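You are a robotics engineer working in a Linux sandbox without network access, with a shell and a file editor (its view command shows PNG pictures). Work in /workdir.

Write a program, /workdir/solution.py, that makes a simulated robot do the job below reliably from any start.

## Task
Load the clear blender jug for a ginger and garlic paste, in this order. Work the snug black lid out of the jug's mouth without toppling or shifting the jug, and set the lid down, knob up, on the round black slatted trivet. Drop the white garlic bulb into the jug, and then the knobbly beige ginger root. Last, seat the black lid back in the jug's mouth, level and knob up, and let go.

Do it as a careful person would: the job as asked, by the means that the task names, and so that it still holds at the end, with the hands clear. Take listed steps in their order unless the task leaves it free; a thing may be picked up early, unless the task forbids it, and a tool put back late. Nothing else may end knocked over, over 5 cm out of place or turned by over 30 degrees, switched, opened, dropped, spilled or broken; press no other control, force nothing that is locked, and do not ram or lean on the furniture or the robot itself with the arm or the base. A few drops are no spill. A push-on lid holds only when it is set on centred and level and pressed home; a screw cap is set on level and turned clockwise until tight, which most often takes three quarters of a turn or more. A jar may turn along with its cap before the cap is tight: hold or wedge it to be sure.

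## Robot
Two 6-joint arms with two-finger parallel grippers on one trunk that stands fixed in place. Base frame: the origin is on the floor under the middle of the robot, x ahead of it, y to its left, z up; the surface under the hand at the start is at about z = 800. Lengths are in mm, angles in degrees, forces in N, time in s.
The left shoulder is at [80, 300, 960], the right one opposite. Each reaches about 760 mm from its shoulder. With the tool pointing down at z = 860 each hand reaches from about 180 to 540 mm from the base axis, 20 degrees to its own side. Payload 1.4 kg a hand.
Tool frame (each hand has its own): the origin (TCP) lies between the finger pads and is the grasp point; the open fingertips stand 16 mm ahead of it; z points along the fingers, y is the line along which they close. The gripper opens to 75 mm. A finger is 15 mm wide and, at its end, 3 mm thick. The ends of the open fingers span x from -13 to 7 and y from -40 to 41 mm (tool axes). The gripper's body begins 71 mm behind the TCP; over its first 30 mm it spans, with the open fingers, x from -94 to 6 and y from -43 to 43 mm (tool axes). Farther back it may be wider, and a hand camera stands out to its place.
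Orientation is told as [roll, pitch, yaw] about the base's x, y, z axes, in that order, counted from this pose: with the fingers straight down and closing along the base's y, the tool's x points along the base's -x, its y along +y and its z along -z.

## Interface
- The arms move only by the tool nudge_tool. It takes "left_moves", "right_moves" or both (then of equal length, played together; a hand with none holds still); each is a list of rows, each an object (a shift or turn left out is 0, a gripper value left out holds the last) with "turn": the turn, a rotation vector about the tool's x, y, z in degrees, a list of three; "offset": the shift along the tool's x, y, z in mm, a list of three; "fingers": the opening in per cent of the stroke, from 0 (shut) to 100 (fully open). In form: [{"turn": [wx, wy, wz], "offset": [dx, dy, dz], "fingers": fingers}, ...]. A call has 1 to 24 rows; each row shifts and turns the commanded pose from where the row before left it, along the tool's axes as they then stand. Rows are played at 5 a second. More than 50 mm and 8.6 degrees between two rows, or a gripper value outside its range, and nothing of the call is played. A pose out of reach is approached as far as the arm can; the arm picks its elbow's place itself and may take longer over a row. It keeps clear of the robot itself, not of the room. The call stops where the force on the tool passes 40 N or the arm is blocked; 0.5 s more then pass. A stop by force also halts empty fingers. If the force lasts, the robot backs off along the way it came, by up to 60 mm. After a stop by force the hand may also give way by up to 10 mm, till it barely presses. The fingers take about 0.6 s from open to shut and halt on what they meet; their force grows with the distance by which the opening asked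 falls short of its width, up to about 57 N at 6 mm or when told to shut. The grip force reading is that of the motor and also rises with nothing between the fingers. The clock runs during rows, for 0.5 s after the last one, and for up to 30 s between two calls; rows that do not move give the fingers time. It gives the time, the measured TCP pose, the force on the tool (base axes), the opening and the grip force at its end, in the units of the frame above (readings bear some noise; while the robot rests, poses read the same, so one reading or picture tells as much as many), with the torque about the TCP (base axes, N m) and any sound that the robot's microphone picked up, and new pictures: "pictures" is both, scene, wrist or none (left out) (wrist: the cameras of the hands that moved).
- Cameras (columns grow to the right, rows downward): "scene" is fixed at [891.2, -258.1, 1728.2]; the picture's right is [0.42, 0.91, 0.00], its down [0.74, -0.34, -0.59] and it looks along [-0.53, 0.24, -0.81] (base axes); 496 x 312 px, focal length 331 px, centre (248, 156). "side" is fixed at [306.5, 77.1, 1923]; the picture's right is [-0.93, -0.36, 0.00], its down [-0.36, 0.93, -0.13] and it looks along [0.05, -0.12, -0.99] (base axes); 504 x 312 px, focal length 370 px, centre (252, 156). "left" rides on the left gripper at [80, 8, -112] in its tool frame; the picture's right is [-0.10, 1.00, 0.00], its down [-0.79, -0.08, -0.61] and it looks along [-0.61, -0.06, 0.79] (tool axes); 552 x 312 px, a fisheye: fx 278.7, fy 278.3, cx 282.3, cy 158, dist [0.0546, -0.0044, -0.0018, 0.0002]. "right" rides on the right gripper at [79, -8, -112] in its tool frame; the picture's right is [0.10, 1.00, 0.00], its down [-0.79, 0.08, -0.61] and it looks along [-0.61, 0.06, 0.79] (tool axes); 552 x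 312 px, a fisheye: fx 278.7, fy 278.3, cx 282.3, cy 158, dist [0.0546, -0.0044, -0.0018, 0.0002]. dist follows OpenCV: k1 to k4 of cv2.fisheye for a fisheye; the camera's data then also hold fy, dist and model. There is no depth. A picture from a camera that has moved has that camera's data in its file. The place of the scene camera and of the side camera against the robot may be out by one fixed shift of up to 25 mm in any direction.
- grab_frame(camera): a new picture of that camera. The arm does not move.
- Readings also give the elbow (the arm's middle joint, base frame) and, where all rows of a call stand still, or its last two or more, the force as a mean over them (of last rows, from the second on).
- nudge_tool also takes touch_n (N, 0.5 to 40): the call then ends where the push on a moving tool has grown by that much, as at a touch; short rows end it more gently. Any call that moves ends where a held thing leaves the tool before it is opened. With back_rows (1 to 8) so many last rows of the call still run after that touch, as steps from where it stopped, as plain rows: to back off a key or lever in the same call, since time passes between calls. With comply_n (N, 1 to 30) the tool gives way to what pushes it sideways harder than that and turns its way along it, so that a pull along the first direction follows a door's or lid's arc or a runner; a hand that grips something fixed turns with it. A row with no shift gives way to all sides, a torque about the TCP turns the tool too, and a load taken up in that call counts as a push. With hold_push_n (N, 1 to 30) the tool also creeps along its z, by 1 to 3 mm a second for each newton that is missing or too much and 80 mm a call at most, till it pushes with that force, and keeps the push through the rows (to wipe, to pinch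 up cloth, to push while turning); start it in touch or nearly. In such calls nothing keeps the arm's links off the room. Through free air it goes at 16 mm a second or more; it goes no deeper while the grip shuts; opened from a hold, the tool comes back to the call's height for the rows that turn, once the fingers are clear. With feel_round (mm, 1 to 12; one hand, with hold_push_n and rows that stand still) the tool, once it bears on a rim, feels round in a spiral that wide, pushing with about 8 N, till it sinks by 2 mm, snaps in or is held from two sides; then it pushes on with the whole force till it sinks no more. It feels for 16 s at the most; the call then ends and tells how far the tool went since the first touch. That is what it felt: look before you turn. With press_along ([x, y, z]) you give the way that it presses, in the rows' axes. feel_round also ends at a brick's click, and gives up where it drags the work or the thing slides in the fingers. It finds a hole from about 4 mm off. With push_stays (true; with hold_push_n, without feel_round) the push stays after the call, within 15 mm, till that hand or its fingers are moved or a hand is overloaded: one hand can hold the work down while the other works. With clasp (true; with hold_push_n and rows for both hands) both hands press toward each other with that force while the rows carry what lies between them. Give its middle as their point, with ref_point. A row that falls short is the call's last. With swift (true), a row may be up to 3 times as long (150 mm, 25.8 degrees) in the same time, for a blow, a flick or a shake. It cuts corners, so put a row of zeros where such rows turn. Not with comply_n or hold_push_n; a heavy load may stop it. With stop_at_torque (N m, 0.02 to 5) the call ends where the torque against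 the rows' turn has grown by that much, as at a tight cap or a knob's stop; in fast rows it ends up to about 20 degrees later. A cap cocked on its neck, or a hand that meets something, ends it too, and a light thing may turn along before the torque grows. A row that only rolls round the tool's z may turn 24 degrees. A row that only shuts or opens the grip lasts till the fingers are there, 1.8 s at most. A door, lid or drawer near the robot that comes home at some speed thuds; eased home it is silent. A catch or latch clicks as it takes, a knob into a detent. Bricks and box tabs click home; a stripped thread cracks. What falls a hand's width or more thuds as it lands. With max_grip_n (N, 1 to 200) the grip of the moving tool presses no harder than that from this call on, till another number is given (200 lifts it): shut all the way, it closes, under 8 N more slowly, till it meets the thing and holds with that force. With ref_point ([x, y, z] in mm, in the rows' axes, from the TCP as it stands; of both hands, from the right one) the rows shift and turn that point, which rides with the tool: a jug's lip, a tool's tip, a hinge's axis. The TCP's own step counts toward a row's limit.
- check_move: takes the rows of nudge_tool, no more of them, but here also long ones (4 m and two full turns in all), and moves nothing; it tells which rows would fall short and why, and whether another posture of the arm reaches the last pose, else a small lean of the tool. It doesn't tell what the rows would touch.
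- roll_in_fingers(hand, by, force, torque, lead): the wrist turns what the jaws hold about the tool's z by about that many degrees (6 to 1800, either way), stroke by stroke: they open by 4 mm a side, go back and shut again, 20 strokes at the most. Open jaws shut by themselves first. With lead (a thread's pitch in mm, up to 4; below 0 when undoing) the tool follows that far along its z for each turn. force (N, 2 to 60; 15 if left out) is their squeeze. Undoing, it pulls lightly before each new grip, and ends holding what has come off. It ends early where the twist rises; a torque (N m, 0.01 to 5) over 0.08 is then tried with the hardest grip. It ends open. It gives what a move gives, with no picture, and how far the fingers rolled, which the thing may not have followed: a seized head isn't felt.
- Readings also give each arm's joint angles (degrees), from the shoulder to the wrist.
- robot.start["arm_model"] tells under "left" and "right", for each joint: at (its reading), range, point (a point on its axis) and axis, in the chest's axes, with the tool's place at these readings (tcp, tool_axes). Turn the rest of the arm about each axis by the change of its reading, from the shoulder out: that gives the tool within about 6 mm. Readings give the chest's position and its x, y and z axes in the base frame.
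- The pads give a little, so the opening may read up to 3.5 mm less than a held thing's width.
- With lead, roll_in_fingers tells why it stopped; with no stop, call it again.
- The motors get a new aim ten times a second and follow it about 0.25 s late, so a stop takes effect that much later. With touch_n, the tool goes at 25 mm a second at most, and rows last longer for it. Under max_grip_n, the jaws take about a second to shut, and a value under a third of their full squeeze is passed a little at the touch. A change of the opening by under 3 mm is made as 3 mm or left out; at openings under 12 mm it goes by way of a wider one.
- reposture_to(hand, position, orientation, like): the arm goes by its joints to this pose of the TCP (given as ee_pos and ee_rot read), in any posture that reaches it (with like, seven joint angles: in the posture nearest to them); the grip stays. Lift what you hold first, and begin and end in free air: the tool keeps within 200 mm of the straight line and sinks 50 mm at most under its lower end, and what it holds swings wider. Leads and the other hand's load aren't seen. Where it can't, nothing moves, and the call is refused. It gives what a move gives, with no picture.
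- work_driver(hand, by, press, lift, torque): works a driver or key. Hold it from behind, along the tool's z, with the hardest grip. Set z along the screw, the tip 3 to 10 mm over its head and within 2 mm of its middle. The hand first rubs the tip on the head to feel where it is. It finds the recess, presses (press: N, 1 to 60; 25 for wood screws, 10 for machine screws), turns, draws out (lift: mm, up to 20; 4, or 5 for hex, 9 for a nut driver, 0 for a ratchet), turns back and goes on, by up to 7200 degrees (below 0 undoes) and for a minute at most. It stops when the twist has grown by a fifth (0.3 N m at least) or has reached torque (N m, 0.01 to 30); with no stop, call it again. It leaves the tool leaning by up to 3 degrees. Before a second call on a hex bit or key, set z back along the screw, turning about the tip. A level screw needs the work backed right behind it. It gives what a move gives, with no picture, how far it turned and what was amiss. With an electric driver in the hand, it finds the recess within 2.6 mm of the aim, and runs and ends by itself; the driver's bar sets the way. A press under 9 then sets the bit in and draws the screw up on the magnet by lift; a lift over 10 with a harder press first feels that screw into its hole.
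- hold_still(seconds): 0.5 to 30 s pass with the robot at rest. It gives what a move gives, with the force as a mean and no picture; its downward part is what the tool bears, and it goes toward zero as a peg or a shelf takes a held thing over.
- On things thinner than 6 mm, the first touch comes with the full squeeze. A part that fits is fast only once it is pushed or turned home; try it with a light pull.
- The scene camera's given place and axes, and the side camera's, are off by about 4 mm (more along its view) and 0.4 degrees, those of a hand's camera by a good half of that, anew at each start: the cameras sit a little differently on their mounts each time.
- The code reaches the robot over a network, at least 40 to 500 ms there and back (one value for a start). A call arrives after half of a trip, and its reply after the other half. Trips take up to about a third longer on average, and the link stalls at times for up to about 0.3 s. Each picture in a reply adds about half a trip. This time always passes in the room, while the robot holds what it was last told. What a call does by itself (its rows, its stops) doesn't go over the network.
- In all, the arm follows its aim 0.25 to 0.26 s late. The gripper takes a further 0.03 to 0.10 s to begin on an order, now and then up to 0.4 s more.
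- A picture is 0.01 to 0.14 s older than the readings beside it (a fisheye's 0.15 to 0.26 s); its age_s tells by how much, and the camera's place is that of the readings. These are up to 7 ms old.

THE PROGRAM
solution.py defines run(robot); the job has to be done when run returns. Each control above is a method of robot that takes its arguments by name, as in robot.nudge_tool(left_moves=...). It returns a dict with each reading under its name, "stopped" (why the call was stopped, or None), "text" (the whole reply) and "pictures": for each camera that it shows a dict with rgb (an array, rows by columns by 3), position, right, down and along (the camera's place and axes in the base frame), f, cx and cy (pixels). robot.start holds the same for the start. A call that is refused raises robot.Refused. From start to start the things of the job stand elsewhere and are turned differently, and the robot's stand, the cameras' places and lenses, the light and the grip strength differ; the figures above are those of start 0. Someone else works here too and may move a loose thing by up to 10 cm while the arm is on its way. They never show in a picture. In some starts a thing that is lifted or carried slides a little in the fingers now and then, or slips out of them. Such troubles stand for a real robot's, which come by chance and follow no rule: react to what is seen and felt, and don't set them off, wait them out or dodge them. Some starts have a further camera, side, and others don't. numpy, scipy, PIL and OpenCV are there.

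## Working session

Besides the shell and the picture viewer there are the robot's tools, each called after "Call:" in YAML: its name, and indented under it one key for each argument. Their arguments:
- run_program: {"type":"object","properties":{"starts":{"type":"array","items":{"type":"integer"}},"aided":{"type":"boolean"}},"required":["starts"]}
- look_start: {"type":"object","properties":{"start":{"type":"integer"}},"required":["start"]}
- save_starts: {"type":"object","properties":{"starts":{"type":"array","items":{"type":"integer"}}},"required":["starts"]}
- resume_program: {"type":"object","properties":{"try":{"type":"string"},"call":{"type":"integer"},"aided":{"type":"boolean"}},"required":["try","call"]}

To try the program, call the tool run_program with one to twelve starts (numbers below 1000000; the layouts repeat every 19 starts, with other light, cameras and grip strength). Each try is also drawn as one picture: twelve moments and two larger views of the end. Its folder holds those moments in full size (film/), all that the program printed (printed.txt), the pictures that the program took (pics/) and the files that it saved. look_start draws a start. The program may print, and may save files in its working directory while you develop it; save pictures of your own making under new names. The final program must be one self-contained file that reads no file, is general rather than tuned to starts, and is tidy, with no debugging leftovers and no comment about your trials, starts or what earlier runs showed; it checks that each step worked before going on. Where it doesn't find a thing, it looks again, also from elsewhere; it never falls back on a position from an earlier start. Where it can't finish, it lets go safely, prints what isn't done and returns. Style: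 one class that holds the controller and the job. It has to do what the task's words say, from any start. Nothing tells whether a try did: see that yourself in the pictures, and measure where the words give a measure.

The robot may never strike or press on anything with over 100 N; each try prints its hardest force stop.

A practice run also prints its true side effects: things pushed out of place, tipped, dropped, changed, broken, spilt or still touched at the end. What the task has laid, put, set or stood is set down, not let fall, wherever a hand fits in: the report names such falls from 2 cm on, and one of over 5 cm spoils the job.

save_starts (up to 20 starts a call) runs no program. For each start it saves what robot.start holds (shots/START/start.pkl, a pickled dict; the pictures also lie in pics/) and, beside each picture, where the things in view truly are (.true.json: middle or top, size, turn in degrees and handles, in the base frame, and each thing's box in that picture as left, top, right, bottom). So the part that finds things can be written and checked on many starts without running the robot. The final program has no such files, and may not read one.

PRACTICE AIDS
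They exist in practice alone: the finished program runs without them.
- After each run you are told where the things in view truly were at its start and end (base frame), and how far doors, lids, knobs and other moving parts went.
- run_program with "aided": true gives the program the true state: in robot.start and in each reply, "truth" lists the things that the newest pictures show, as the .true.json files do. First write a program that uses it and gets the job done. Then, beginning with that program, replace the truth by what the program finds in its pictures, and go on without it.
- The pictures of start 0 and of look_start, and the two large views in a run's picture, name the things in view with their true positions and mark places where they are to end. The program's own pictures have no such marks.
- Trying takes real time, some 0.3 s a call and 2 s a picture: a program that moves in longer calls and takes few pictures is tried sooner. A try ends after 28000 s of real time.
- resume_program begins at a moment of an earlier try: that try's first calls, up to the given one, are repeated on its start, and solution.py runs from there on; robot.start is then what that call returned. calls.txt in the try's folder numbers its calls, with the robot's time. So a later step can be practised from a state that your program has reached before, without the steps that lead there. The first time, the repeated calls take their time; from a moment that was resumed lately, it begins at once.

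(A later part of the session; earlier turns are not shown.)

```bash
cd /workdir; cat src/a_head.py src/b_vision.py
```

```text
"""Loads the blender jug: lid onto the trivet, garlic and ginger into the jug, lid back on.

Things are found by their outlines in the pictures. Every sighting feeds one estimate of where
the things stand and of how far the arms' joints and the fixed cameras are off their readings.
Lengths are in mm and angles in degrees; poses are true ones, in the base frame.
"""
from itertools import product
from types import SimpleNamespace as Record

import cv2
import numpy as np
from scipy.linalg import block_diag
from scipy.ndimage import minimum_filter
from scipy.spatial.transform import Rotation

UP = np.array([0., 0., 1.])
HANDS = ('left', 'right')
COUNTER = 800.
WORKSPACE = np.array([[320., -470.], [730., 470.]])

# Heights of the things' origins: the jug's mouth, the trivet's top and the food's middle. The
# lid's origin is the middle of its brim's underside; its plug reaches down from there.
HEIGHT = {'jug': COUNTER + 205, 'trivet': COUNTER + 18, 'garlic': COUNTER + 20, 'ginger': COUNTER + 15}
COLLAR = COUNTER + 28
PLUG = 12.
KNOB_FOOT = 14.5
LID_SEATS = {'jug': HEIGHT['jug'], 'trivet': HEIGHT['trivet'] + PLUG, 'counter': COUNTER + PLUG}
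WEIGHT = {'lid': .8, 'garlic': .35, 'ginger': .45}

# The middle line of the jug's handle: radius, and height from the mouth.
HANDLE = np.array([(70, -123), (98, -124), (108, -112), (108, -87), (108, -63), (108, -38), (98, -27), (74, -24)])

# A shape is a list of round parts: (profile of radius and height, number of outline points,
# shade of the near outline, shade of the far one). Shade 1 is brighter outside, -1 brighter
# inside, 0 either, and None leaves that stretch out.
SHAPES = {
    'lid': [([(72, 0), (73, 1), (73, 10), (72, 12.5), (69.5, 13.5)], 120, 1, 0),
            ([(70, 8)], 80, -1, None),
            ([(22.5, 15.5), (23.5, 16.5), (23.5, 23.5), (22.6, 25.6), (20.5, 26.5), (10, 27)], 40, 1, 0),
            ([(23.5, 23)], 30, -1, None)],
    'held lid': [([(62, -11), (71.5, 0), (73, 1.5), (73, 10.5), (71.4, 12.3), (67.5, 13)], 160, 1, 0),
                 ([(24, 15.5), (25, 16.5), (25, 23.5), (24.1, 25.6), (22, 26.5), (10, 27)], 50, 0, 0)],
    'jug': [([(50.5, -28), (47.5, 0)], 80, 1, None), ([(47.5, 0)], 60, -1, None), ([(29.5, .5)], 50, -1, -1)],
    'trivet': [([(90, -7), (90, -2), (88, 0)], 120, 0, 0), ([(80, -1)], 80, 0, 0)],
    'garlic': [([(22 * np.sin(a), 19.5 * np.cos(a)) for a in np.linspace(.2, 2.9, 10)], 48, -1, -1)],
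}

# The gripper in the tool frame: one finger's outline (y counts outward from its pad), the
# fingertips' lower corner, and balls (x, y, z, radius) that enclose the hand.
STROKE = 75.
FINGER = np.array([[-21.9, -.7, -8], [-6.9, -.3, 14], [4.9, -.2, 16], [5, 2.8, 16], [3.7, 8.2, -9], [1.7, 19.5, -30]])
TIP = np.array([5., 0., 16.])
HAND_BALLS = np.array([(x, y, z, r) for x, ys, z, r in [
    (-2, (-40, 40), 8, 8), (-12, (-45, 45), -20, 15), (-20, (-42, 42), -52, 22), (-60, (-40, 40), -62, 18),
    (-15, (-28, 28), -88, 24), (-74, (-28, 28), -88, 24), (-30, (0,), -130, 45), (-10, (0,), -185, 45),
    (80, (0,), -118, 28), (105, (0,), -150, 20), (125, (0,), -179, 22), (55, (0,), -165, 22)] for y in ys], float)

# The six moving joints: their friction (degrees of lag) and softness (degrees for a N m).
JOINTS = [0, 1, 3, 4, 5, 6]
FRICTION = np.array([.18, .55, .58, .33, .25, .25])
SOFTNESS = np.array([.72, .72, .72, 5.7, 5.7, 5.7])

# How far the joints and the fixed cameras may be off their readings, and how well a picture
# places each thing (sideways in mm, in range as a share of it, and in lean).
OFFSET_SPREAD = np.array([1.5, 1.5, 1.5, 2.5, 2.5, 2.5])
SAG_SPREAD = np.array([.3, .5, .5, .5, .4, .4])
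PLAY_SPREAD = np.array([.25, .15, .15, .2, .3, .3])
MOUNT_SPREAD = np.array([14., 14., 14., .5, .5, .5])
SIGHT_NOISE = {'lid': (.4, .015, 1.5), 'jug': (1, .03, 90), 'trivet': (1, .02, 3), 'garlic': (1, .04, 90), 'ginger': (2, 1, 90)}

# The score that confirms a thing at its known place, and the one that finds it at a new place.
SCORES = {'lid': (.33, .42), 'jug': (.36, .45), 'trivet': (.28, .35), 'garlic': (.45, .58), 'ginger': (.3, .42)}

LID_LIFT = 48.
CARRY_HEIGHT = HEIGHT['jug'] + 90
TOUCH, PRESS = 1.5, 5.
FOOD_GRIP = 30.
TRIES = 5


# ---------------------------------------------------------------- geometry

def norm(v):
    return np.linalg.norm(v, axis=-1)


def unit(v):
    return v / (norm(v)[..., None] + 1e-12)


def turn(vector):
    """Rotation matrix of a rotation vector."""
    return cv2.Rodrigues(np.radians(np.asarray(vector, float)))[0]


def turn_of(matrix):
    return Rotation.from_matrix(matrix).as_rotvec(degrees=True)


def turn_between(a, b):
    axis = np.cross(a, b)
    return turn(unit(axis) * np.degrees(np.arctan2(norm(axis), a @ b)))


def lean_of(axis):
    return np.degrees(np.arccos(np.clip(axis[2], -1, 1)))


def level(heading):
    return np.array([np.cos(np.radians(heading)), np.sin(np.radians(heading)), 0.])


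def heading_of(v):
    return np.degrees(np.arctan2(v[1], v[0]))


def aim(heading, tilt):
    """Tool axes with the fingers tilted forward from straight down, toward the heading."""
    return turn([0, 0, heading]) @ turn([0, -tilt, 0]) @ np.diag([-1., 1., -1.])


def across(axis):
    u = unit(np.cross(axis, [0., 1., 0.] if abs(axis[1]) < .9 else [1., 0., 0.]))
    return u, np.cross(axis, u)


def least_gap(balls, posts, floor):
    """The least gap between balls (x, y, z, radius) and a floor with posts (x, y, radius, top)."""
    beside, above = norm(balls[:, None, :2] - posts[:, :2]) - posts[:, 2], balls[:, 2:3] - posts[:, 3]
    gaps = np.where((beside > 0) & (above > 0), np.hypot(beside, above), np.maximum(beside, above)).min(1)
    return (np.minimum(gaps, balls[:, 2] - floor) - balls[:, 3]).min()


def arm_model(model, chest, chest_axes):
    """The arm's joint axes and its tool pose at the model's readings, in the base frame."""
    def pick(key):
        return np.array(model[key], float)[JOINTS]
    frame = Rotation.from_matrix(chest_axes.T @ np.array(model['tool_axes']).T).as_matrix()
    return Record(zero=pick('at'), limits=pick('range').T, points=pick('point') @ chest_axes + chest,
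                  axes=unit(pick('axis') @ chest_axes), tcp=np.array(model['tcp']) @ chest_axes + chest, frame=frame)


def forward(arm, q):
    """Tool position and axes, and the joints' points and axes."""
    R, shift, points, axes = np.eye(3), np.zeros(3), [], []
    for point, axis, angle in zip(arm.points, arm.axes, q - arm.zero):
        points.append(R @ point + shift)
        axes.append(R @ axis)
        R = R @ turn(axis * angle)
        shift = points[-1] - R @ point
    return R @ arm.tcp + shift, R @ arm.frame, np.array(points), np.array(axes)


def inverse(arm, position, frame, seed=None, margin=0.):
    """Joint angles for a tool pose that keep the margin from the joints' stops, or None."""
    if seed is None:
        seed = np.r_[heading_of(position - arm.points[0]) * arm.axes[0][2], 30, 80, 35, 90, 0]
    q, last = np.array(seed, float), np.inf
    for _ in range(60):
        p, R, points, axes = forward(arm, q)
        miss = np.r_[position - p, 200 * np.radians(turn_of(frame @ R.T))]
        if norm(miss) < .1:
            return q
        if abs(last - norm(miss)) < .002:
            break
        last = norm(miss)
        J = np.vstack([np.cross(axes, p - points).T, 200 * axes.T])
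        step = np.degrees(np.linalg.solve(J.T @ J + 25 * np.eye(6), J.T @ miss))
        q = np.clip(q + step * min(1, 25 / np.abs(step).max()), arm.limits[0] + margin, arm.limits[1] - margin)
    return None


# ---------------------------------------------------------------- pictures

def camera(picture):
    """A picture with its camera's data and its edges."""
    cam = Record(rgb=np.asarray(picture['rgb'])[..., :3].astype(np.float32), position=np.array(picture['position'], float),
                 axes=np.array([picture[key] for key in ('right', 'down', 'along')], float),
                 focal=np.array([picture['f'], picture.get('fy') or picture['f']], float),
                 middle=np.array([picture['cx'], picture['cy']], float), dist=picture.get('dist'))
    cam.free = np.ones(cam.rgb.shape[:2], np.float32)
    return with_edges(cam)


def halved(cam):
    """The same picture at half the size, for things so close that their edges are wide and soft."""
    return with_edges(Record(rgb=cv2.pyrDown(cam.rgb), free=cam.free[::2, ::2].copy(), position=cam.position, axes=cam.axes,
                             focal=cam.focal / 2, middle=cam.middle / 2, dist=cam.dist), .6)


def with_edges(cam, blur=None):
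    smooth = cv2.GaussianBlur((cam.rgb / 255) ** .6, (0, 0), blur or (.6 if cam.dist is None else 1.))
    gx, gy = cv2.Scharr(smooth, -1, 1, 0) / 32, cv2.Scharr(smooth, -1, 0, 1) / 32
    power = (gx * gx + gy * gy).sum(2)
    lx, ly = gx.sum(2) / 3 ** .5, gy.sum(2) / 3 ** .5
    slope = np.hypot(lx, ly)
    # Two channels hold an edge's direction without its sign, and two with it.
    cam.edges = np.dstack([(gx * gx - gy * gy).sum(2), (2 * gx * gy).sum(2), lx * slope, ly * slope]).astype(np.float32)
    cam.power = (power + max(2 * np.percentile(power, 30), 2e-5)).astype(np.float32)
    return cam


def fisheye(angle, k):
    return 1 + k[0] * angle ** 2 + k[1] * angle ** 4 + k[2] * angle ** 6 + k[3] * angle ** 8


def project(cam, points):
    local = (points - cam.position) @ cam.axes.T
    side, depth = local[..., :2], local[..., 2]
    if cam.dist is None:
        return cam.middle + cam.focal * side / np.maximum(depth, 1)[..., None]
    angle = np.minimum(np.arctan2(norm(side), depth), 1.6)
    return cam.middle + cam.focal * unit(side) * (angle * fisheye(angle, cam.dist))[..., None]


def rays(cam, pixels):
    side = (pixels - cam.middle) / cam.focal
    angle = np.arctan(norm(side))
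    if cam.dist is not None:
        for _ in range(8):
            angle = norm(side) / fisheye(angle, cam.dist)
    return np.concatenate([unit(side) * np.sin(angle)[..., None], np.cos(angle)[..., None]], -1) @ cam.axes


def at_height(cam, pixels, height):
    ray = rays(cam, pixels)
    return cam.position + ray * ((height - cam.position[2]) / np.minimum(ray[..., 2:], -.02))


def scale_at(cam, point):
    """Pixels to a mm."""
    offset = point - cam.position
    return cam.focal[0] / max(norm(offset) if cam.dist is not None else offset @ cam.axes[2], 30)


def sample(image, pixels):
    grid = pixels.astype(np.float32).reshape(-1, pixels.shape[-2], 2)
    return cv2.remap(image, grid[..., 0], grid[..., 1], cv2.INTER_LINEAR).reshape(pixels.shape[:-1] + image.shape[2:])


def shadow(cam, points):
    """Mask of the pixels that the points' convex hull covers."""
    mask = np.zeros(cam.free.shape, np.uint8)
    return cv2.fillConvexPoly(mask, cv2.convexHull(np.rint(project(cam, points)).astype(np.int32)), 1)


def hide_gripper(cam, position, frame, opening):
    finger = np.array([(-12, 0, 17), (6, 0, 17), (6, 4, 17), (8, 0, -66), (8, 20, -60), (8, 15, -35), (-90, 0, -66), (-90, 20, -66)])
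    parts = [(finger + [0, opening / 2, 0]) * [1, side, 1] for side in (1, -1)]
    parts.append(np.array(list(product((-90, 8), (-50, 0, 50), (-60, -100)))))
    covered = np.max([shadow(cam, position + part @ frame.T) for part in parts], 0)
    cam.free = 1 - cv2.dilate(covered, np.ones((13, 13), np.uint8)).astype(np.float32)


def circle(axis, count=96):
    u, v = across(axis)
    angles = np.linspace(0, 2 * np.pi, count, endpoint=False)[:, None]
    return np.cos(angles) * u + np.sin(angles) * v


def edge_pattern(normals, shade):
    """What the edge channels hold along an outline with these normals and shades."""
    x, y = normals.T
    return np.c_[(x * x - y * y) * (shade == 0), 2 * x * y * (shade == 0), x * shade, y * shade].astype(np.float32)


def behind(eye, points, axis, profile):
    """Which of the points above or below a round part it hides from the eye."""
    radii, heights = np.transpose(profile)
    rise = points @ axis
    face = np.clip(rise, heights.min() - .01, heights.max() + .01)
    share = (face - rise) / (eye @ axis - rise + 1e-9)
    return (share > 0) & (norm(np.cross(points + share[:, None] * (eye - points), axis)) < radii.max() - 2)


def outline(cam, centre, axis, shape):
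    """Points of a shape's outline from its centre, their pixels, normals and edge pattern."""
    ring, parts = circle(axis), []
    for profile, count, near_shade, far_shade in shape:
        points = np.concatenate([radius * ring + height * axis for radius, height in profile])
        sight = centre + points - cam.position
        view = unit(sight.mean(0))
        flat = sight @ np.transpose(across(view)) / np.maximum(sight @ view, 1)[:, None]
        hull = cv2.convexHull((flat * 1000).astype(np.float32), returnPoints=False)[:, 0]
        hull = np.r_[hull, hull[0]]
        arc = np.r_[0, np.cumsum(norm(np.diff(unit(sight[hull]), axis=0)))]
        points = np.stack([np.interp(np.arange(count) * arc[-1] / count, arc, column) for column in points[hull].T], 1)
        pixels = project(cam, centre + points)
        normals = unit(np.roll(pixels, -1, 0) - np.roll(pixels, 1, 0))[:, ::-1] * [1, -1]
        normals *= np.sign(((pixels - pixels.mean(0)) * normals).sum())
        near = ((project(cam, centre + points + axis) - pixels) * normals).sum(1) < -.15 * scale_at(cam, centre)
        pattern = edge_pattern(normals, np.where(near, near_shade, far_shade or 0))
        keep = (near | (far_shade is not None)) & ~behind(cam.position - centre, points, axis, shape[0][0])
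        parts.append((points[keep], pixels[keep], normals[keep], pattern[keep]))
    return [np.concatenate(column) for column in zip(*parts)]


def seek_edges(cam, pixels, normals, pattern, span):
    """How far along each normal the matching edge lies, and how clear it is."""
    steps = np.arange(-span, span + .01, .5)
    probes = pixels[:, None] + steps[None, :, None] * normals[:, None]
    match = np.maximum((sample(cam.edges, probes) * pattern[:, None]).sum(2), 0)
    peak = (match[:, 1:-1] >= match[:, :-2]) & (match[:, 1:-1] > match[:, 2:])
    clarity = match / (sample(cam.power, probes) + 1e-9) * (match / (match.max(1, keepdims=True) + 1e-12)) ** .25
    clarity = (clarity * np.exp(-.5 * (steps / (.7 * span)) ** 2))[:, 1:-1] * peak
    rows, best = np.arange(len(pixels)), clarity.argmax(1) + 1
    before, top, after = (np.sqrt(match[rows, best + k]) for k in (-1, 0, 1))
    gap = steps[best] + .25 * (before - after) / np.minimum(before - 2 * top + after, -1e-9)
    weight = clarity[rows, best - 1] * (sample(cam.free, probes[rows, best]) > .99)
    return np.where(weight > 0, gap, 0), weight


def edge_motion(cam, points, normals, motions):
    """How far the points' pixels move along their normals under each motion."""
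    pixels = project(cam, points)
    return np.stack([((project(cam, points + .01 * motion) - pixels) * normals).sum(1) * 100 for motion in motions], 1)


def fit_shape(cam, centre, axis, shape, lean):
    """Fits a shape's outline to the edges near it; its axis may give by about the lean."""
    start, start_axis, (u, v) = centre, axis, across(axis)
    prior = 1 / np.r_[30, 30, 30, np.radians([lean, lean])] ** 2
    for span in (2, 2, 1.5, 1.5) if cam.dist is None else (6, 5, 4, 3, 3, 2, 2):
        points, pixels, normals, pattern = outline(cam, centre, axis, shape)
        gap, weight = seek_edges(cam, pixels, normals, pattern, span)
        A = edge_motion(cam, centre + points, normals, [*np.eye(3), np.cross(u, points), np.cross(v, points)])
        leant = np.cross(start_axis, axis)
        moved, step = np.r_[centre - start, leant @ u, leant @ v], np.zeros(5)
        for _ in range(4):
            w = .3 * weight / (1 + ((gap - A @ step) / (.25 * span)) ** 2)
            step = np.linalg.solve(A.T @ (A * w[:, None]) + np.diag(prior), A.T @ (w * gap) - prior * moved)
        centre, axis = centre + step[:3], unit(axis + np.cross(step[3] * u + step[4] * v, axis))
    _, pixels, normals, pattern = outline(cam, centre, axis, shape)
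    gap, weight = seek_edges(cam, pixels, normals, pattern, 2.5)
    shown = max(sample(cam.free, pixels).sum(), .6 * len(pixels))
    return Record(centre=centre, axis=axis, score=(weight * np.exp(-.5 * (gap / 1.2) ** 2)).sum() / shown)


def edge_field(cam):
    """The edges with the weak ones raised to the strong, and widened a little."""
    return cv2.GaussianBlur(cam.edges * (cam.free / cam.power)[..., None], (0, 0), .8 if cam.dist is None else 1.5)


def search_shape(cam, shape, poses, reach, lean, keep=5):
    """Slides the outline over the picture round each pose, and fits it at the best places."""
    pad, (rows, columns), matches = 100, cam.free.shape, []
    field = cv2.copyMakeBorder(edge_field(cam), pad, pad, pad, pad, cv2.BORDER_CONSTANT)
    for centre, axis in poses:
        middle, span = project(cam, centre), int(np.clip(reach * scale_at(cam, centre), 4, pad // 2))
        if not (-span < middle[0] < columns + span and -span < middle[1] < rows + span):
            continue
        _, pixels, _, pattern = outline(cam, centre, axis, shape)
        total = np.zeros((2 * span + 1, 2 * span + 1), np.float32)
        for (x, y), wanted in zip(np.rint(pixels).astype(int), pattern):
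            if -span < x < columns + span and -span < y < rows + span:
                total += field[pad + y - span:pad + y + span + 1, pad + x - span:pad + x + span + 1] @ wanted
        y, x = np.unravel_index(total.argmax(), total.shape)
        swing = turn_between(unit(centre - cam.position), rays(cam, middle + [x - span, y - span]))
        matches.append((total.max() / len(pixels), cam.position + swing @ (centre - cam.position), axis))
    matches.sort(key=lambda match: -match[0])
    return [fit_shape(cam, centre, axis, shape, lean) for _, centre, axis in matches[:keep]]


def finger_shift(cam, position, frame, opening):
    """How far the fingers show from where the camera's data put them (tool axes), and a score."""
    points, normals = [], []
    for side in (1, -1):
        corners = position + ((FINGER + [0, opening / 2, 0]) * [1, side, 1]) @ frame.T
        for a, b in zip(corners[:-1], corners[1:]):
            run = project(cam, b) - project(cam, a)
            count = max(3, int(norm(run) / 3))
            points += [a + (b - a) * (i + .5) / count for i in range(count)]
            normals += [side * unit(run)[::-1] * [1, -1]] * count
    points, normals = np.array(points), np.array(normals)
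    pattern = edge_pattern(normals, np.ones(len(points)))
    shifts = np.array(list(product(range(-9, 10), range(-9, 10), range(-6, 7, 3)))) @ cam.axes
    field = cv2.GaussianBlur(cam.edges / (cam.power[..., None] + 1e-3), (0, 0), 1)
    shift = shifts[(sample(field, project(cam, points + shifts[:, None])) * pattern).sum((1, 2)).argmax()]
    for span in (3, 2, 2):
        gap, weight = seek_edges(cam, project(cam, points + shift), normals, pattern, span)
        A, w = edge_motion(cam, points + shift, normals, np.eye(3)), weight / (1 + gap ** 2)
        shift = shift + np.linalg.solve(A.T @ (A * w[:, None]) + .01 * np.eye(3), A.T @ (w * gap))
    return frame.T @ shift, (weight * np.exp(-.5 * gap ** 2)).mean()
```

```bash
cd /workdir; cat src/c_things.py src/d_job.py
```

```text
# ---------------------------------------------------------------- the things

def spots(region, height, spacing):
    """Points that cover a level region (two corners) evenly."""
    counts = np.maximum(np.ceil((region[1] - region[0]) / spacing), 1).astype(int)
    return np.array([(*(region[0] + (np.array(index) + .5) / counts * (region[1] - region[0])), height)
                     for index in product(*map(range, counts))])


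def round_about(point, reach):
    return np.array([point[:2] - reach, point[:2] + reach])


def inside(point, region, slack):
    return bool(np.all((point[:2] > region[0] - slack) & (point[:2] < region[1] + slack)))


def against_counter(cam):
    """The picture's colours as multiples of the counter's, which takes out exposure and cast."""
    image = cv2.GaussianBlur(cam.rgb, (0, 0), .7) + 4
    pixels = project(cam, spots(np.array([[400, -400], [650, 400]]), COUNTER, 12))
    shown = sample(cam.free, pixels) > .99
    colours = sample(image, pixels)[shown] if shown.sum() > 40 else image[cam.free > 0]
    return image / np.median(colours, 0)


def disc(centre, radii):
    return np.concatenate([centre + radius * circle(UP, 32) for radius in radii])


def grain(cam, points):
    """How strongly the edges at these points run one way, as slats do."""
    pixels = project(cam, points)
    free = sample(cam.free, pixels)
    return norm(free @ sample(cam.edges[..., :2] / cam.power[..., None], pixels)) / max(free.sum(), .3 * len(free))


def find_lid(cam, region, heights, axes=(UP,)):
    """Round things with the lid's brim and knob, scored also for a smooth top."""
    fixed = cam.dist is None
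    poses = [(spot, axis) for height in heights for spot in spots(region, height, 70 if fixed else 40) for axis in axes]
    if scale_at(cam, np.mean([spot for spot, _ in poses], 0)) > 1.4:
        cam = halved(cam)
    found = search_shape(cam, SHAPES['lid'], poses, 45 if fixed else 35, 1. if fixed else 4.)
    for seen in found if fixed else ():
        seen.score *= np.clip(1.4 - 2 * grain(cam, disc(seen.centre + 12 * UP, range(32, 62, 6))), .3, 1)
    return found


def find_jug(cam, region):
    """The clear jug shows by its black collar and the steel hub on top of that."""
    return search_shape(cam, SHAPES['jug'], [(spot, UP) for spot in spots(region, COLLAR, 50)], 35, .3)


def handle_votes(cam, mouth, axis):
    """For each five degrees round the jug, how much the picture looks like its handle there."""
    line = np.concatenate([np.linspace(a, b, 4, endpoint=False) for a, b in zip(HANDLE, HANDLE[1:])])
    field, votes = edge_field(cam), []
    for heading in range(0, 360, 5):
        points = mouth + line @ np.array([level(heading), UP]) @ turn_between(UP, axis).T
        pixels = project(cam, points)
        normals = unit(np.gradient(pixels, axis=0))[:, ::-1] * [1, -1]
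        half, pattern = 9.5 * scale_at(cam, points.mean(0)), edge_pattern(normals, np.zeros(len(line)))
        votes.append(np.min([(sample(field, pixels + side * normals) * pattern).sum(1) for side in (half, -half)], 0).clip(0).mean())
    return np.array(votes)


def find_trivet(cam, region):
    """Round things of the trivet's size, scored also for parallel slats."""
    poses = [(spot, UP) for spot in spots(region, HEIGHT['trivet'], 60)]
    found = search_shape(cam, SHAPES['trivet'], poses, 45, 1. if cam.dist is None else 3., keep=8)
    for seen in found:
        seen.score *= min(1, grain(cam, disc(seen.centre, range(10, 70, 6))) / .45)
    return found


def whiter(tint, times):
    """Mask of the pixels without colour that are so many times as bright as the counter."""
    return ((tint.min(2) > times) & (np.abs(np.log(tint[..., 0] / tint[..., 2]) - .1) < .2)).astype(np.float32)


def find_garlic(cam, region):
    """Balls of the bulb's size, scored also for being white and standing out from the counter."""
    poses = [(spot, UP) for spot in spots(region, HEIGHT['garlic'], 50)]
    tint, free = against_counter(cam), cam.free
    white = whiter(tint, 1.3)
    cam.free = free * cv2.dilate(white, np.ones((7, 7), np.uint8))
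    found = search_shape(cam, SHAPES['garlic'], poses, 35, .1, keep=12)
    cam.free = free
    for seen in found:
        ring = circle(unit(seen.centre - cam.position), 32)
        core, rim, around = (project(cam, np.concatenate([seen.centre + r * ring for r in radii]))
                             for radii in ((3, 7, 11, 15), (14, 17), (28, 32)))
        contrast = np.median(sample(tint, rim)) / max(np.median(sample(tint, around)), .1)
        seen.score *= sample(white, core).mean() ** 2 * np.clip((contrast - 1.1) / .4, 0, 1)
        seen.balls = np.array([[0., 0., 23.]])
    return found


def beige(cam):
    """Mask of the pixels that may be ginger, and every pixel's warmth (red over green and over blue)."""
    tint = against_counter(cam)
    warmth = np.log(tint[..., :1] / tint[..., 1:])
    mask = (tint[..., 0] - tint[..., 2] > .4) & (warmth[..., 1] > .3) & (warmth[..., 0] > .08)
    return cv2.morphologyEx(mask.astype(np.uint8), cv2.MORPH_OPEN, np.ones((2, 2), np.uint8), anchor=(0, 0)), warmth


def find_ginger(cam, region):
    """Beige patches of the root's size, each told as a cluster of balls (x, y, radius) round its centre."""
    mask, warmth = beige(cam)
    count, labels, stats, middles = cv2.connectedComponentsWithStats(mask)
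    found = []
    for label in range(1, count):
        centre = at_height(cam, middles[label], HEIGHT['ginger'])
        scale = scale_at(cam, centre)
        area = stats[label, cv2.CC_STAT_AREA] / scale ** 2
        if not (inside(centre, region, 40) and 1300 < area < 6000):
            continue
        patch = np.pad((labels == label).astype(np.uint8), 1)
        depth = cv2.distanceTransform(patch, cv2.DIST_L2, cv2.DIST_MASK_PRECISE)[1:-1, 1:-1]
        rows, columns = np.nonzero((depth > 5 * scale) & (depth > cv2.dilate(depth, np.ones((3, 3))) - .6))
        if len(rows) < 3:
            continue
        cores = at_height(cam, np.c_[columns, rows].astype(float), HEIGHT['ginger'])
        radii = (depth[rows, columns] - .5) / [scale_at(cam, core) for core in cores]
        length = (norm(cores[:, None] - cores) + radii + radii[:, None]).max()
        misses = np.r_[(np.median(warmth[labels == label], 0) - [.23, .64]) / [.07, .15], (length - 93) / 22, (radii.max() - 18) / 8]
        border = cv2.dilate(patch, np.ones((3, 3), np.uint8)) > patch
        hidden = 1 - np.pad(cam.free, 1)[border].mean()
        found.append(Record(centre=centre, axis=UP, score=np.exp(-.25 * misses @ misses) * (1 - hidden), hidden=hidden,
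                            balls=np.c_[(cores - centre)[:, :2], np.minimum(radii, 16)]))
    return found


def shows_in_jug(cam, name, mouth):
    """Whether the picture shows this food inside the jug."""
    floor = np.r_[mouth[:2], COLLAR]
    if name == 'garlic':
        hub = shadow(cam, disc(floor, [33]))
        mask, depth, area = whiter(against_counter(cam), 1.5) * (1 - hub), 45, 350
    else:
        mask, depth, area = beige(cam)[0], 70, 1000
    within = shadow(cam, np.vstack([disc(floor, [48]), disc(floor + depth * UP, [54])]))
    return (mask * within * cam.free).sum() > area * scale_at(cam, floor) ** 2


def pinches(balls):
    """Ways to pinch a cluster of balls: (cost, heading of the fingers' width, middle, width needed)."""
    headings, places = np.arange(0, 180, 6.), np.arange(-42, 43, 2.)
    along = np.array([level(h)[:2] for h in headings])
    closing = along[:, ::-1] * [-1, 1]
    x, y = (along @ balls[:, :2].T)[:, None], (closing @ balls[:, :2].T)[:, None]

    def bounds(half):
        reach = balls[:, 2] ** 2 - np.maximum(np.abs(x - places[:, None]) - half, 0) ** 2
        reach = np.where(reach > 0, np.sqrt(np.abs(reach)), -500)
        return (y - reach).min(2), (y + reach).max(2)
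    (low, high), (wide_low, wide_high) = bounds(5), bounds(13)
    width = np.maximum(high - low, 0)
    # A pinch holds where no small turn or slide lets the fingers close much further, and no end is near.
    wrapped = np.vstack([width[-2:, ::-1], width, width[:2, ::-1]])
    give = width - minimum_filter(wrapped, (5, 7), mode='nearest')[2:-2]
    ending = np.maximum(24 - minimum_filter(width, (1, 15), mode='constant'), 0)
    needed = wide_high - wide_low
    cost = give + ending + .25 * np.abs(places) + .05 * width + np.maximum(needed - 52, 0) + 100 * (width < 20)
    return [(cost[i, j], heading, places[j] * along[i] + (wide_high + wide_low)[i, j] / 2 * closing[i], needed[i, j])
            for i, heading in enumerate(headings) for j in [cost[i].argmin()] if needed[i, j] < STROKE - 8]


class BlenderJob:
    """The controller and the job."""

    def __init__(self, robot):
        self.robot, self.reading = robot, robot.start
        self.fixed = [name for name in ('scene', 'side') if name in robot.start['pictures']]
        chest, chest_axes = np.array(robot.start['chest position']), np.array(robot.start['chest axes'])
        self.arms = {hand: arm_model(robot.start['arm_model'][hand], chest, chest_axes) for hand in HANDS}
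        self.sightings, self.weights, self.known = [], np.zeros((0, 5)), {}
        self.lid_hand, self.lid_seats, self.lid_axis = None, ['jug'], UP
        self.seating_shift, self.lifted, self.missed = np.zeros(3), set(), []
        for hand, arm in self.arms.items():
            side = 1 if hand == 'left' else -1
            arm.q = arm.command = arm.zero
            arm.synced, arm.travel, arm.mount = False, np.zeros(6), np.zeros(3)
            arm.load, arm.weight = np.zeros((0, 4)), 0.
            arm.park = inverse(arm, arm.points[1] + [220, side * 100, 130], aim(side * 22, 25))
        self.note(robot.start)

    # ------------------------------------------------------------ what is known

    def note(self, reply):
        self.reading = reply
        for hand, arm in self.arms.items():
            rough = np.array(reply[hand + '_joint angles'])[JOINTS]
            q = inverse(arm, *self.read_pose(hand), rough)
            q = rough if q is None else q
            arm.travel, arm.q = arm.travel + np.abs(q - arm.q), q
        return reply

    def read_pose(self, hand):
        frame = Rotation.from_euler('xyz', self.reading[hand + '_ee_rot'], degrees=True).as_matrix()
        return np.array(self.reading[hand + '_ee_pos'], float), frame @ aim(0, 0)

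    def opening(self, hand):
        return self.reading[hand + '_grip_width']

    def joints(self, hand):
        return self.arms[hand].q + self.error(hand)

    def pose(self, hand):
        return forward(self.arms[hand], self.joints(hand))[:2]

    def kinship(self, source, q, travel):
        """Covariance of a source's six errors between this state and each sighting's.

        An arm's joints are off by a constant, by a sag that changes slowly with the posture, and
        by play that is forgotten as they move. A fixed camera is off by one shift and turn.
        """
        rows = np.zeros((len(self.sightings), 6))
        for row, other in zip(rows, self.sightings):
            if other.source == source and source in HANDS:
                row += OFFSET_SPREAD ** 2 + SAG_SPREAD ** 2 * np.exp(-.5 * (norm(q - other.q) / 45) ** 2)
                row += PLAY_SPREAD ** 2 * np.exp(-np.abs(travel - other.travel) / 6)
            elif other.source == source:
                row += MOUNT_SPREAD ** 2
        return rows

    def error(self, source, q=None):
        """The estimated errors of an arm's joints (at these readings) or of a fixed camera's pose."""
        travel = None
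        if source in HANDS:
            arm = self.arms[source]
            q = arm.q if q is None else q
            travel = arm.travel + np.abs(q - arm.q)
        pulls = np.reshape([weight @ seen.effect for weight, seen in zip(self.weights, self.sightings)], (-1, 6))
        return -(self.kinship(source, q, travel) * pulls).sum(0)

    def solve(self):
        """Weighs all sightings against each other; tells how far the newest disagrees with the rest."""
        effects = np.array([seen.effect for seen in self.sightings])
        kin = np.array([self.kinship(seen.source, seen.q, seen.travel) for seen in self.sightings])
        blocks = np.einsum('iaj,ikj,kbj->iakb', effects, kin, effects)
        for (i, a), (k, b) in product(enumerate(self.sightings), repeat=2):
            if a.mark is b.mark:
                blocks[i, :3, k, :3] += np.diag(a.mark.spread ** 2)
        size = 5 * len(effects)
        precision = np.linalg.inv(blocks.reshape(size, size) + block_diag(*[seen.noise for seen in self.sightings]))
        self.weights = (precision @ np.concatenate([seen.value for seen in self.sightings])).reshape(-1, 5)
        return self.weights[-1] @ np.linalg.solve(precision[-5:, -5:], self.weights[-1])

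    def place(self, name):
        mark = self.known[name]
        return mark.prior + mark.spread ** 2 * sum(w[:3] for w, seen in zip(self.weights, self.sightings) if seen.mark is mark)

    def record(self, name, cam, seen, height, mark):
        """Takes in a sighting of a marked place, unless it disagrees with the others.

        With a height, what was seen is taken to stand upright at that height.
        """
        sight, distance = unit(seen.centre - cam.position), norm(seen.centre - cam.position)
        hinges, pivots = (cam.hinges, cam.pivots) if cam.source in HANDS else (np.eye(3), cam.position)
        effect = np.radians(np.hstack([np.cross(hinges, seen.centre - pivots), np.cross(hinges, seen.axis)[:, :2]]).T)
        if cam.source not in HANDS:
            effect = np.hstack([np.eye(5, 3), effect])
        sideways, ranging, leaning = SIGHT_NOISE[name]
        noise = block_diag((sideways + .003 * distance) ** 2 * np.eye(3) + (ranging * distance) ** 2 * np.outer(sight, sight),
                           np.radians(leaning if height and cam.source in HANDS else 90) ** 2 * np.eye(2))
        value = np.r_[seen.centre - [*mark.prior[:2], height or mark.prior[2]], seen.axis[:2]] - effect @ cam.error
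        self.sightings.append(Record(source=cam.source, q=cam.q, travel=cam.travel, mark=mark, effect=effect, value=value, noise=noise))
        weights = self.weights
        if self.solve() > 25:
            self.sightings.pop()
            self.weights = weights
            return False
        self.known[name] = mark
        return True

    def take_in(self, name, cam, seen, may_move):
        """Records a sighting at the thing's known place or, if it may have moved, at a new one."""
        height = COLLAR if name == 'jug' else HEIGHT.get(name)
        if name == 'lid':
            height = min((LID_SEATS[seat] for seat in self.lid_seats), key=lambda height: abs(height - seen.centre[2]))
        askew = name == 'lid' and len(self.lid_seats) > 1 and (lean_of(seen.axis) > 3.5 or abs(seen.centre[2] - height) > 5)
        height, origin = (None, None) if askew else (height, HEIGHT.get(name, height))
        old = self.known.get(name)
        marks = [old] if old is not None and old.origin == origin and seen.score > SCORES[name][0] else []
        if may_move and seen.score > SCORES[name][1]:
            marks.append(Record(origin=origin, prior=np.r_[seen.centre[:2], origin or seen.centre[2]],
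                                spread=np.array([100, 100, 100 if askew else 1.5]), votes=np.zeros(72)))
        if not any(self.record(name, cam, seen, height, mark) for mark in marks):
            return False
        if name == 'lid':
            self.lid_axis = seen.axis if askew else UP
        if name == 'jug' or (name == 'lid' and self.lid_seats == ['jug']):
            self.known['jug'] = self.known[name]
            self.known['jug'].votes += handle_votes(cam, seen.centre + (origin - height) * seen.axis, seen.axis)
        return True

    # ------------------------------------------------------------ moving

    def nudge(self, hand, rows, **options):
        reply = self.note(self.robot.nudge_tool(**{hand + '_moves': rows}, **options))
        if reply['stopped']:
            self.arms[hand].command, self.arms[hand].synced = self.arms[hand].q, False
        return reply

    def set_fingers(self, hand, opening, **options):
        self.nudge(hand, [{'fingers': float(np.clip(100 * opening / STROKE, 0, 100))}], **options)

    def sync(self, hand):
        """Gives the arm an absolute order in free air, so that its command is known again."""
        arm = self.arms[hand]
        position, frame = forward(arm, arm.q)[:2]
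        angles = Rotation.from_matrix(frame @ aim(0, 0)).as_euler('xyz', degrees=True)
        like, command = list(self.reading[hand + '_joint angles']), arm.q
        try:
            reply = self.note(self.robot.reposture_to(hand=hand, position=position.tolist(), orientation=angles.tolist(), like=like))
        except self.robot.Refused:
            return
        arm.command, arm.synced = command, not reply['stopped']

    def sag(self, hand, q):
        """How far each joint has to be led for the tool to bear its weight."""
        position, _, pivots, hinges = forward(self.arms[hand], q)
        return SOFTNESS * self.arms[hand].weight * np.cross(hinges, position - pivots)[:, 2] / 1000

    def follow(self, hand, path, pace, slack=False, **options):
        """Plays a path of true joint angles at so many mm a row, leading each joint by its friction."""
        arm, path = self.arms[hand], np.array(path)
        poses = [forward(arm, q) for q in path]
        way = np.r_[0, np.cumsum([max(norm(b[0] - a[0]), 6 * norm(turn_of(b[1] @ a[1].T)), 1e-6) for a, b in zip(poses, poses[1:])])]
        count = int(way[-1] / pace + 2.6)
        ease = np.minimum(np.minimum(np.arange(1, count + 1), np.arange(count, 0, -1)), 2.5)
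        offset, last, commands = self.error(hand), arm.q, [arm.command]
        lead = np.clip(arm.command - arm.q - self.sag(hand, arm.q), -2.5 * FRICTION, 2.5 * FRICTION) * (not slack)
        for share in np.cumsum(ease) / ease.sum():
            q = np.array([np.interp(share * way[-1], way, column) for column in path.T])
            q = q - self.error(hand, q - offset)
            sense, change = np.sign(q - last), np.abs(q - last)
            lead = lead + (FRICTION * sense - lead) * (1 - np.exp(-change / np.where(lead * sense < FRICTION, .15, 3.)))
            commands.append(np.clip(q + lead + self.sag(hand, q), arm.limits[0] + .5, arm.limits[1] - .5))
            last = q
        rows = []
        for a, b in zip(commands, commands[1:]):
            (p, R), (p2, R2) = forward(arm, a)[:2], forward(arm, b)[:2]
            parts = int(max(norm(p2 - p) / 45, norm(turn_of(R.T @ R2)) / 7.5)) + 1
            for q in np.linspace(a, b, parts + 1)[1:]:
                p2, R2 = forward(arm, q)[:2]
                rows.append({'offset': (R.T @ (p2 - p)).tolist(), 'turn': turn_of(R.T @ R2).tolist()})
                p, R = p2, R2
        arm.command = commands[-1]
        return not any(self.nudge(hand, rows[i:i + 24], **options)['stopped'] for i in range(0, len(rows), 24))

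    def glide(self, hand, position, frame=None, pace=20., **options):
        """Moves the tool on a straight line."""
        arm, path = self.arms[hand], [self.joints(hand)]
        start, start_frame = self.pose(hand)
        swing = np.zeros(3) if frame is None else turn_of(frame @ start_frame.T)
        count = int(max(norm(position - start) / 15, norm(swing) / 4)) + 1
        for share in np.arange(1, count + 1) / count:
            q = inverse(arm, start + share * (position - start), turn(share * swing) @ start_frame, path[-1])
            path += [] if q is None else [q]
        return len(path) > 1 and self.follow(hand, path, pace, **options) and q is not None

    def settle(self, hand, position, frame, within, pace=20.):
        """Glides to a pose and takes up what the soft joints leave over."""
        for _ in range(4):
            if not self.glide(hand, position, frame, pace):
                return False
            here, here_frame = self.pose(hand)
            if norm(here - position) < within and norm(turn_of(frame @ here_frame.T)) < within:
                break
        return True

    def reach(self, hand, position, frame):
        """Joint angles for a pose that is well within reach, or None."""
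        arm = self.arms[hand]
        q = inverse(arm, position, frame, margin=5)
        if q is None:
            return None
        _, shoulder, elbow, wrist = forward(arm, q)[2][:4]
        return q if norm(wrist - shoulder) < .975 * (norm(wrist - elbow) + norm(elbow - shoulder)) else None

    def posts(self, hand, ignore):
        """What the arm has to keep clear of, as upright cylinders (x, y, radius, top)."""
        other = self.arms[HANDS[hand == 'left']]
        tcp, _, pivots, _ = forward(other, other.q)
        posts = [(*tcp[:2], 90, 1500), (*pivots[3][:2], 70, 1500)]
        for name, radius, above in (('jug', 74, 0), ('lid', 74, 28), ('trivet', 90, 0), ('garlic', 25, 22), ('ginger', 48, 16)):
            if name in self.known and name not in ignore:
                x, y, z = self.place(name)
                posts.append((x, y, radius, z + above))
        if 'jug' in self.known:
            jug, votes = self.place('jug'), self.known['jug'].votes
            handles = np.flatnonzero(votes > votes.max() - .2)
            posts += [(*(jug + 100 * level(5 * index))[:2], 24, jug[2] - 16) for index in handles]
        return np.array(posts)

    def hand_balls(self, hand, position, frame):
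        balls = np.vstack([HAND_BALLS, self.arms[hand].load])
        return np.c_[position + balls[:, :3] @ frame.T, balls[:, 3]]

    def clearance(self, hand, q, posts, counter=COUNTER):
        """The least gap between the arm with its load and the things round it."""
        arm = self.arms[hand]
        position, frame, pivots, _ = forward(arm, q)
        balls = self.hand_balls(hand, position, frame)
        upper_arm = norm(balls[:, None, :3] - np.linspace(pivots[1], pivots[2], 6)).min(1) - balls[:, 3] - 25
        forearm = np.c_[np.vstack([np.linspace(pivots[2], pivots[3], 5)[2:], pivots[4]]), [42] * 4]
        balls = np.vstack([balls, forearm])
        trunk = np.maximum(balls[:, 0] - arm.points[1][0] - 60, balls[:, 2] - arm.points[1][2]) - balls[:, 3]
        return min(least_gap(balls, posts, counter), trunk.min(), upper_arm.min())

    def overhead(self, hand, point):
        """Joint angles with the tool at a point, as upright as the arm allows."""
        heading = heading_of(point - self.arms[hand].points[0])
        return next((q for tilt in range(10, 85, 3) for q in [self.reach(hand, point, aim(heading, tilt))] if q is not None), None)

    def travel(self, hand, goal, pace=38.):
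        """Moves through free air to these joint angles, by the shortest of a few ways that is clear."""
        arm, posts = self.arms[hand], self.posts(hand, ())
        if not arm.synced and self.clearance(hand, self.joints(hand), posts) > 20:
            self.sync(hand)
        here = self.joints(hand)

        def ways_out(q):
            position, frame = forward(arm, q)[:2]
            stops = [inverse(arm, position + 70 * UP, frame, q, 2), self.overhead(hand, np.r_[position[:2], CARRY_HEIGHT])]
            stops += [np.r_[q[0], (q + share * (arm.park - q))[1:]] for share in (.5, 1)]
            return [[]] + [[stop] for stop in stops if stop is not None]
        routes = [[here, *first, *second, goal] for first, second in product(ways_out(here), ways_out(goal))]
        routes.sort(key=lambda route: norm(np.diff([forward(arm, q)[0] for q in route], axis=0)).sum())
        wanted = min(30, self.clearance(hand, here, posts) - 1, self.clearance(hand, goal, posts) - 1)
        for slack in (0, 8, 16):
            for route in routes:
                path = [here] + [q for a, b in zip(route, route[1:]) for q in np.linspace(a, b, int(norm(b - a) / 4) + 2)[1:]]
                if all(self.clearance(hand, q, posts) > max(wanted - slack, min(wanted, 8)) for q in path):
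                    return self.follow(hand, path, pace)
        return False

    def park(self, hand):
        arm = self.arms[hand]
        if not len(arm.load) and norm(self.joints(hand) - arm.park) > 12 and not self.travel(hand, arm.park):
            self.glide(hand, self.pose(hand)[0] + 50 * UP - 30 * self.pose(hand)[1][:, 2])
            self.travel(hand, arm.park)

    # ------------------------------------------------------------ looking

    def look(self, source):
        """A new picture, with its camera where it is estimated to be."""
        if source not in HANDS:
            cam = camera(self.robot.grab_frame(camera=source)['pictures'][source])
            cam.source, cam.q, cam.travel, cam.error = source, None, None, self.error(source)
            cam.position, cam.axes = cam.position + cam.error[:3], cam.axes @ turn(cam.error[3:]).T
            return cam
        arm = self.arms[source]
        cam = camera(self.nudge(source, [{'offset': [0, 0, 0]}], pictures='wrist')['pictures'][source])
        cam.source, cam.q, cam.travel, cam.error = source, arm.q, arm.travel, self.error(source)
        read_position, read_frame = self.read_pose(source)
        position, frame, cam.pivots, cam.hinges = forward(arm, cam.q + cam.error)
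        cam.position = position + frame @ (read_frame.T @ (cam.position - read_position) - arm.mount)
        cam.axes = cam.axes @ read_frame @ frame.T
        hide_gripper(cam, position, frame, self.opening(source))
        return cam

    def view(self, hand, point, distance, elevation, swing=0.):
        """Brings the hand's camera to look down at a point, from about that distance and elevation."""
        arm, posts = self.arms[hand], self.posts(hand, ())
        options = product((0, -.15, .15, -.3, .3, .5), (0, 8, -8, 16, -16, 24, -24), (0, 15, -15, 30, -30, 50, -50))
        for stretch, rise, aside in sorted(options, key=lambda o: 60 * abs(o[0]) + abs(o[1]) + .6 * abs(o[2])):
            heading, down = heading_of(point - arm.points[0]) + swing + aside, elevation + rise
            frame = aim(heading, 66 - down)
            eye = point - distance * (1 + stretch) * aim(heading, 90 - down)[:, 2]
            q = self.reach(hand, eye - frame @ [80, 0, -112], frame)
            if q is None or self.clearance(hand, q, posts) < 35:
                continue
            if not self.behind_jug(eye, point) and self.travel(hand, q):
                return self.look(hand)
        return None

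    def behind_jug(self, eye, point):
        if 'jug' not in self.known:
            return False
        line = np.linspace(eye, point, 20)
        within = (norm(line[:, :2] - self.place('jug')[:2]) < 95) & (line[:, 2] < HEIGHT['jug'] + 40)
        return within.any() and not within[-1]

    def measure_mount(self, hand):
        """Finds how the hand's camera sits from where it shows the fingers, held up against the room."""
        arm, best = self.arms[hand], 0
        heading = heading_of(forward(arm, arm.park)[0] - arm.points[0])
        for swing, tilt in ((-.6, 72), (.4, 85), (-1.2, 90)):
            q = self.reach(hand, arm.points[1] + 350 * level(swing * heading) + 210 * UP, aim(swing * heading, tilt))
            if q is None or not self.travel(hand, q):
                continue
            cam = self.look(hand)
            cam.free[:] = 1
            shift, score = finger_shift(cam, *self.pose(hand), self.opening(hand))
            if score > max(best, .35):
                arm.mount, best = arm.mount + shift, score
            if best > .55:
                break
```

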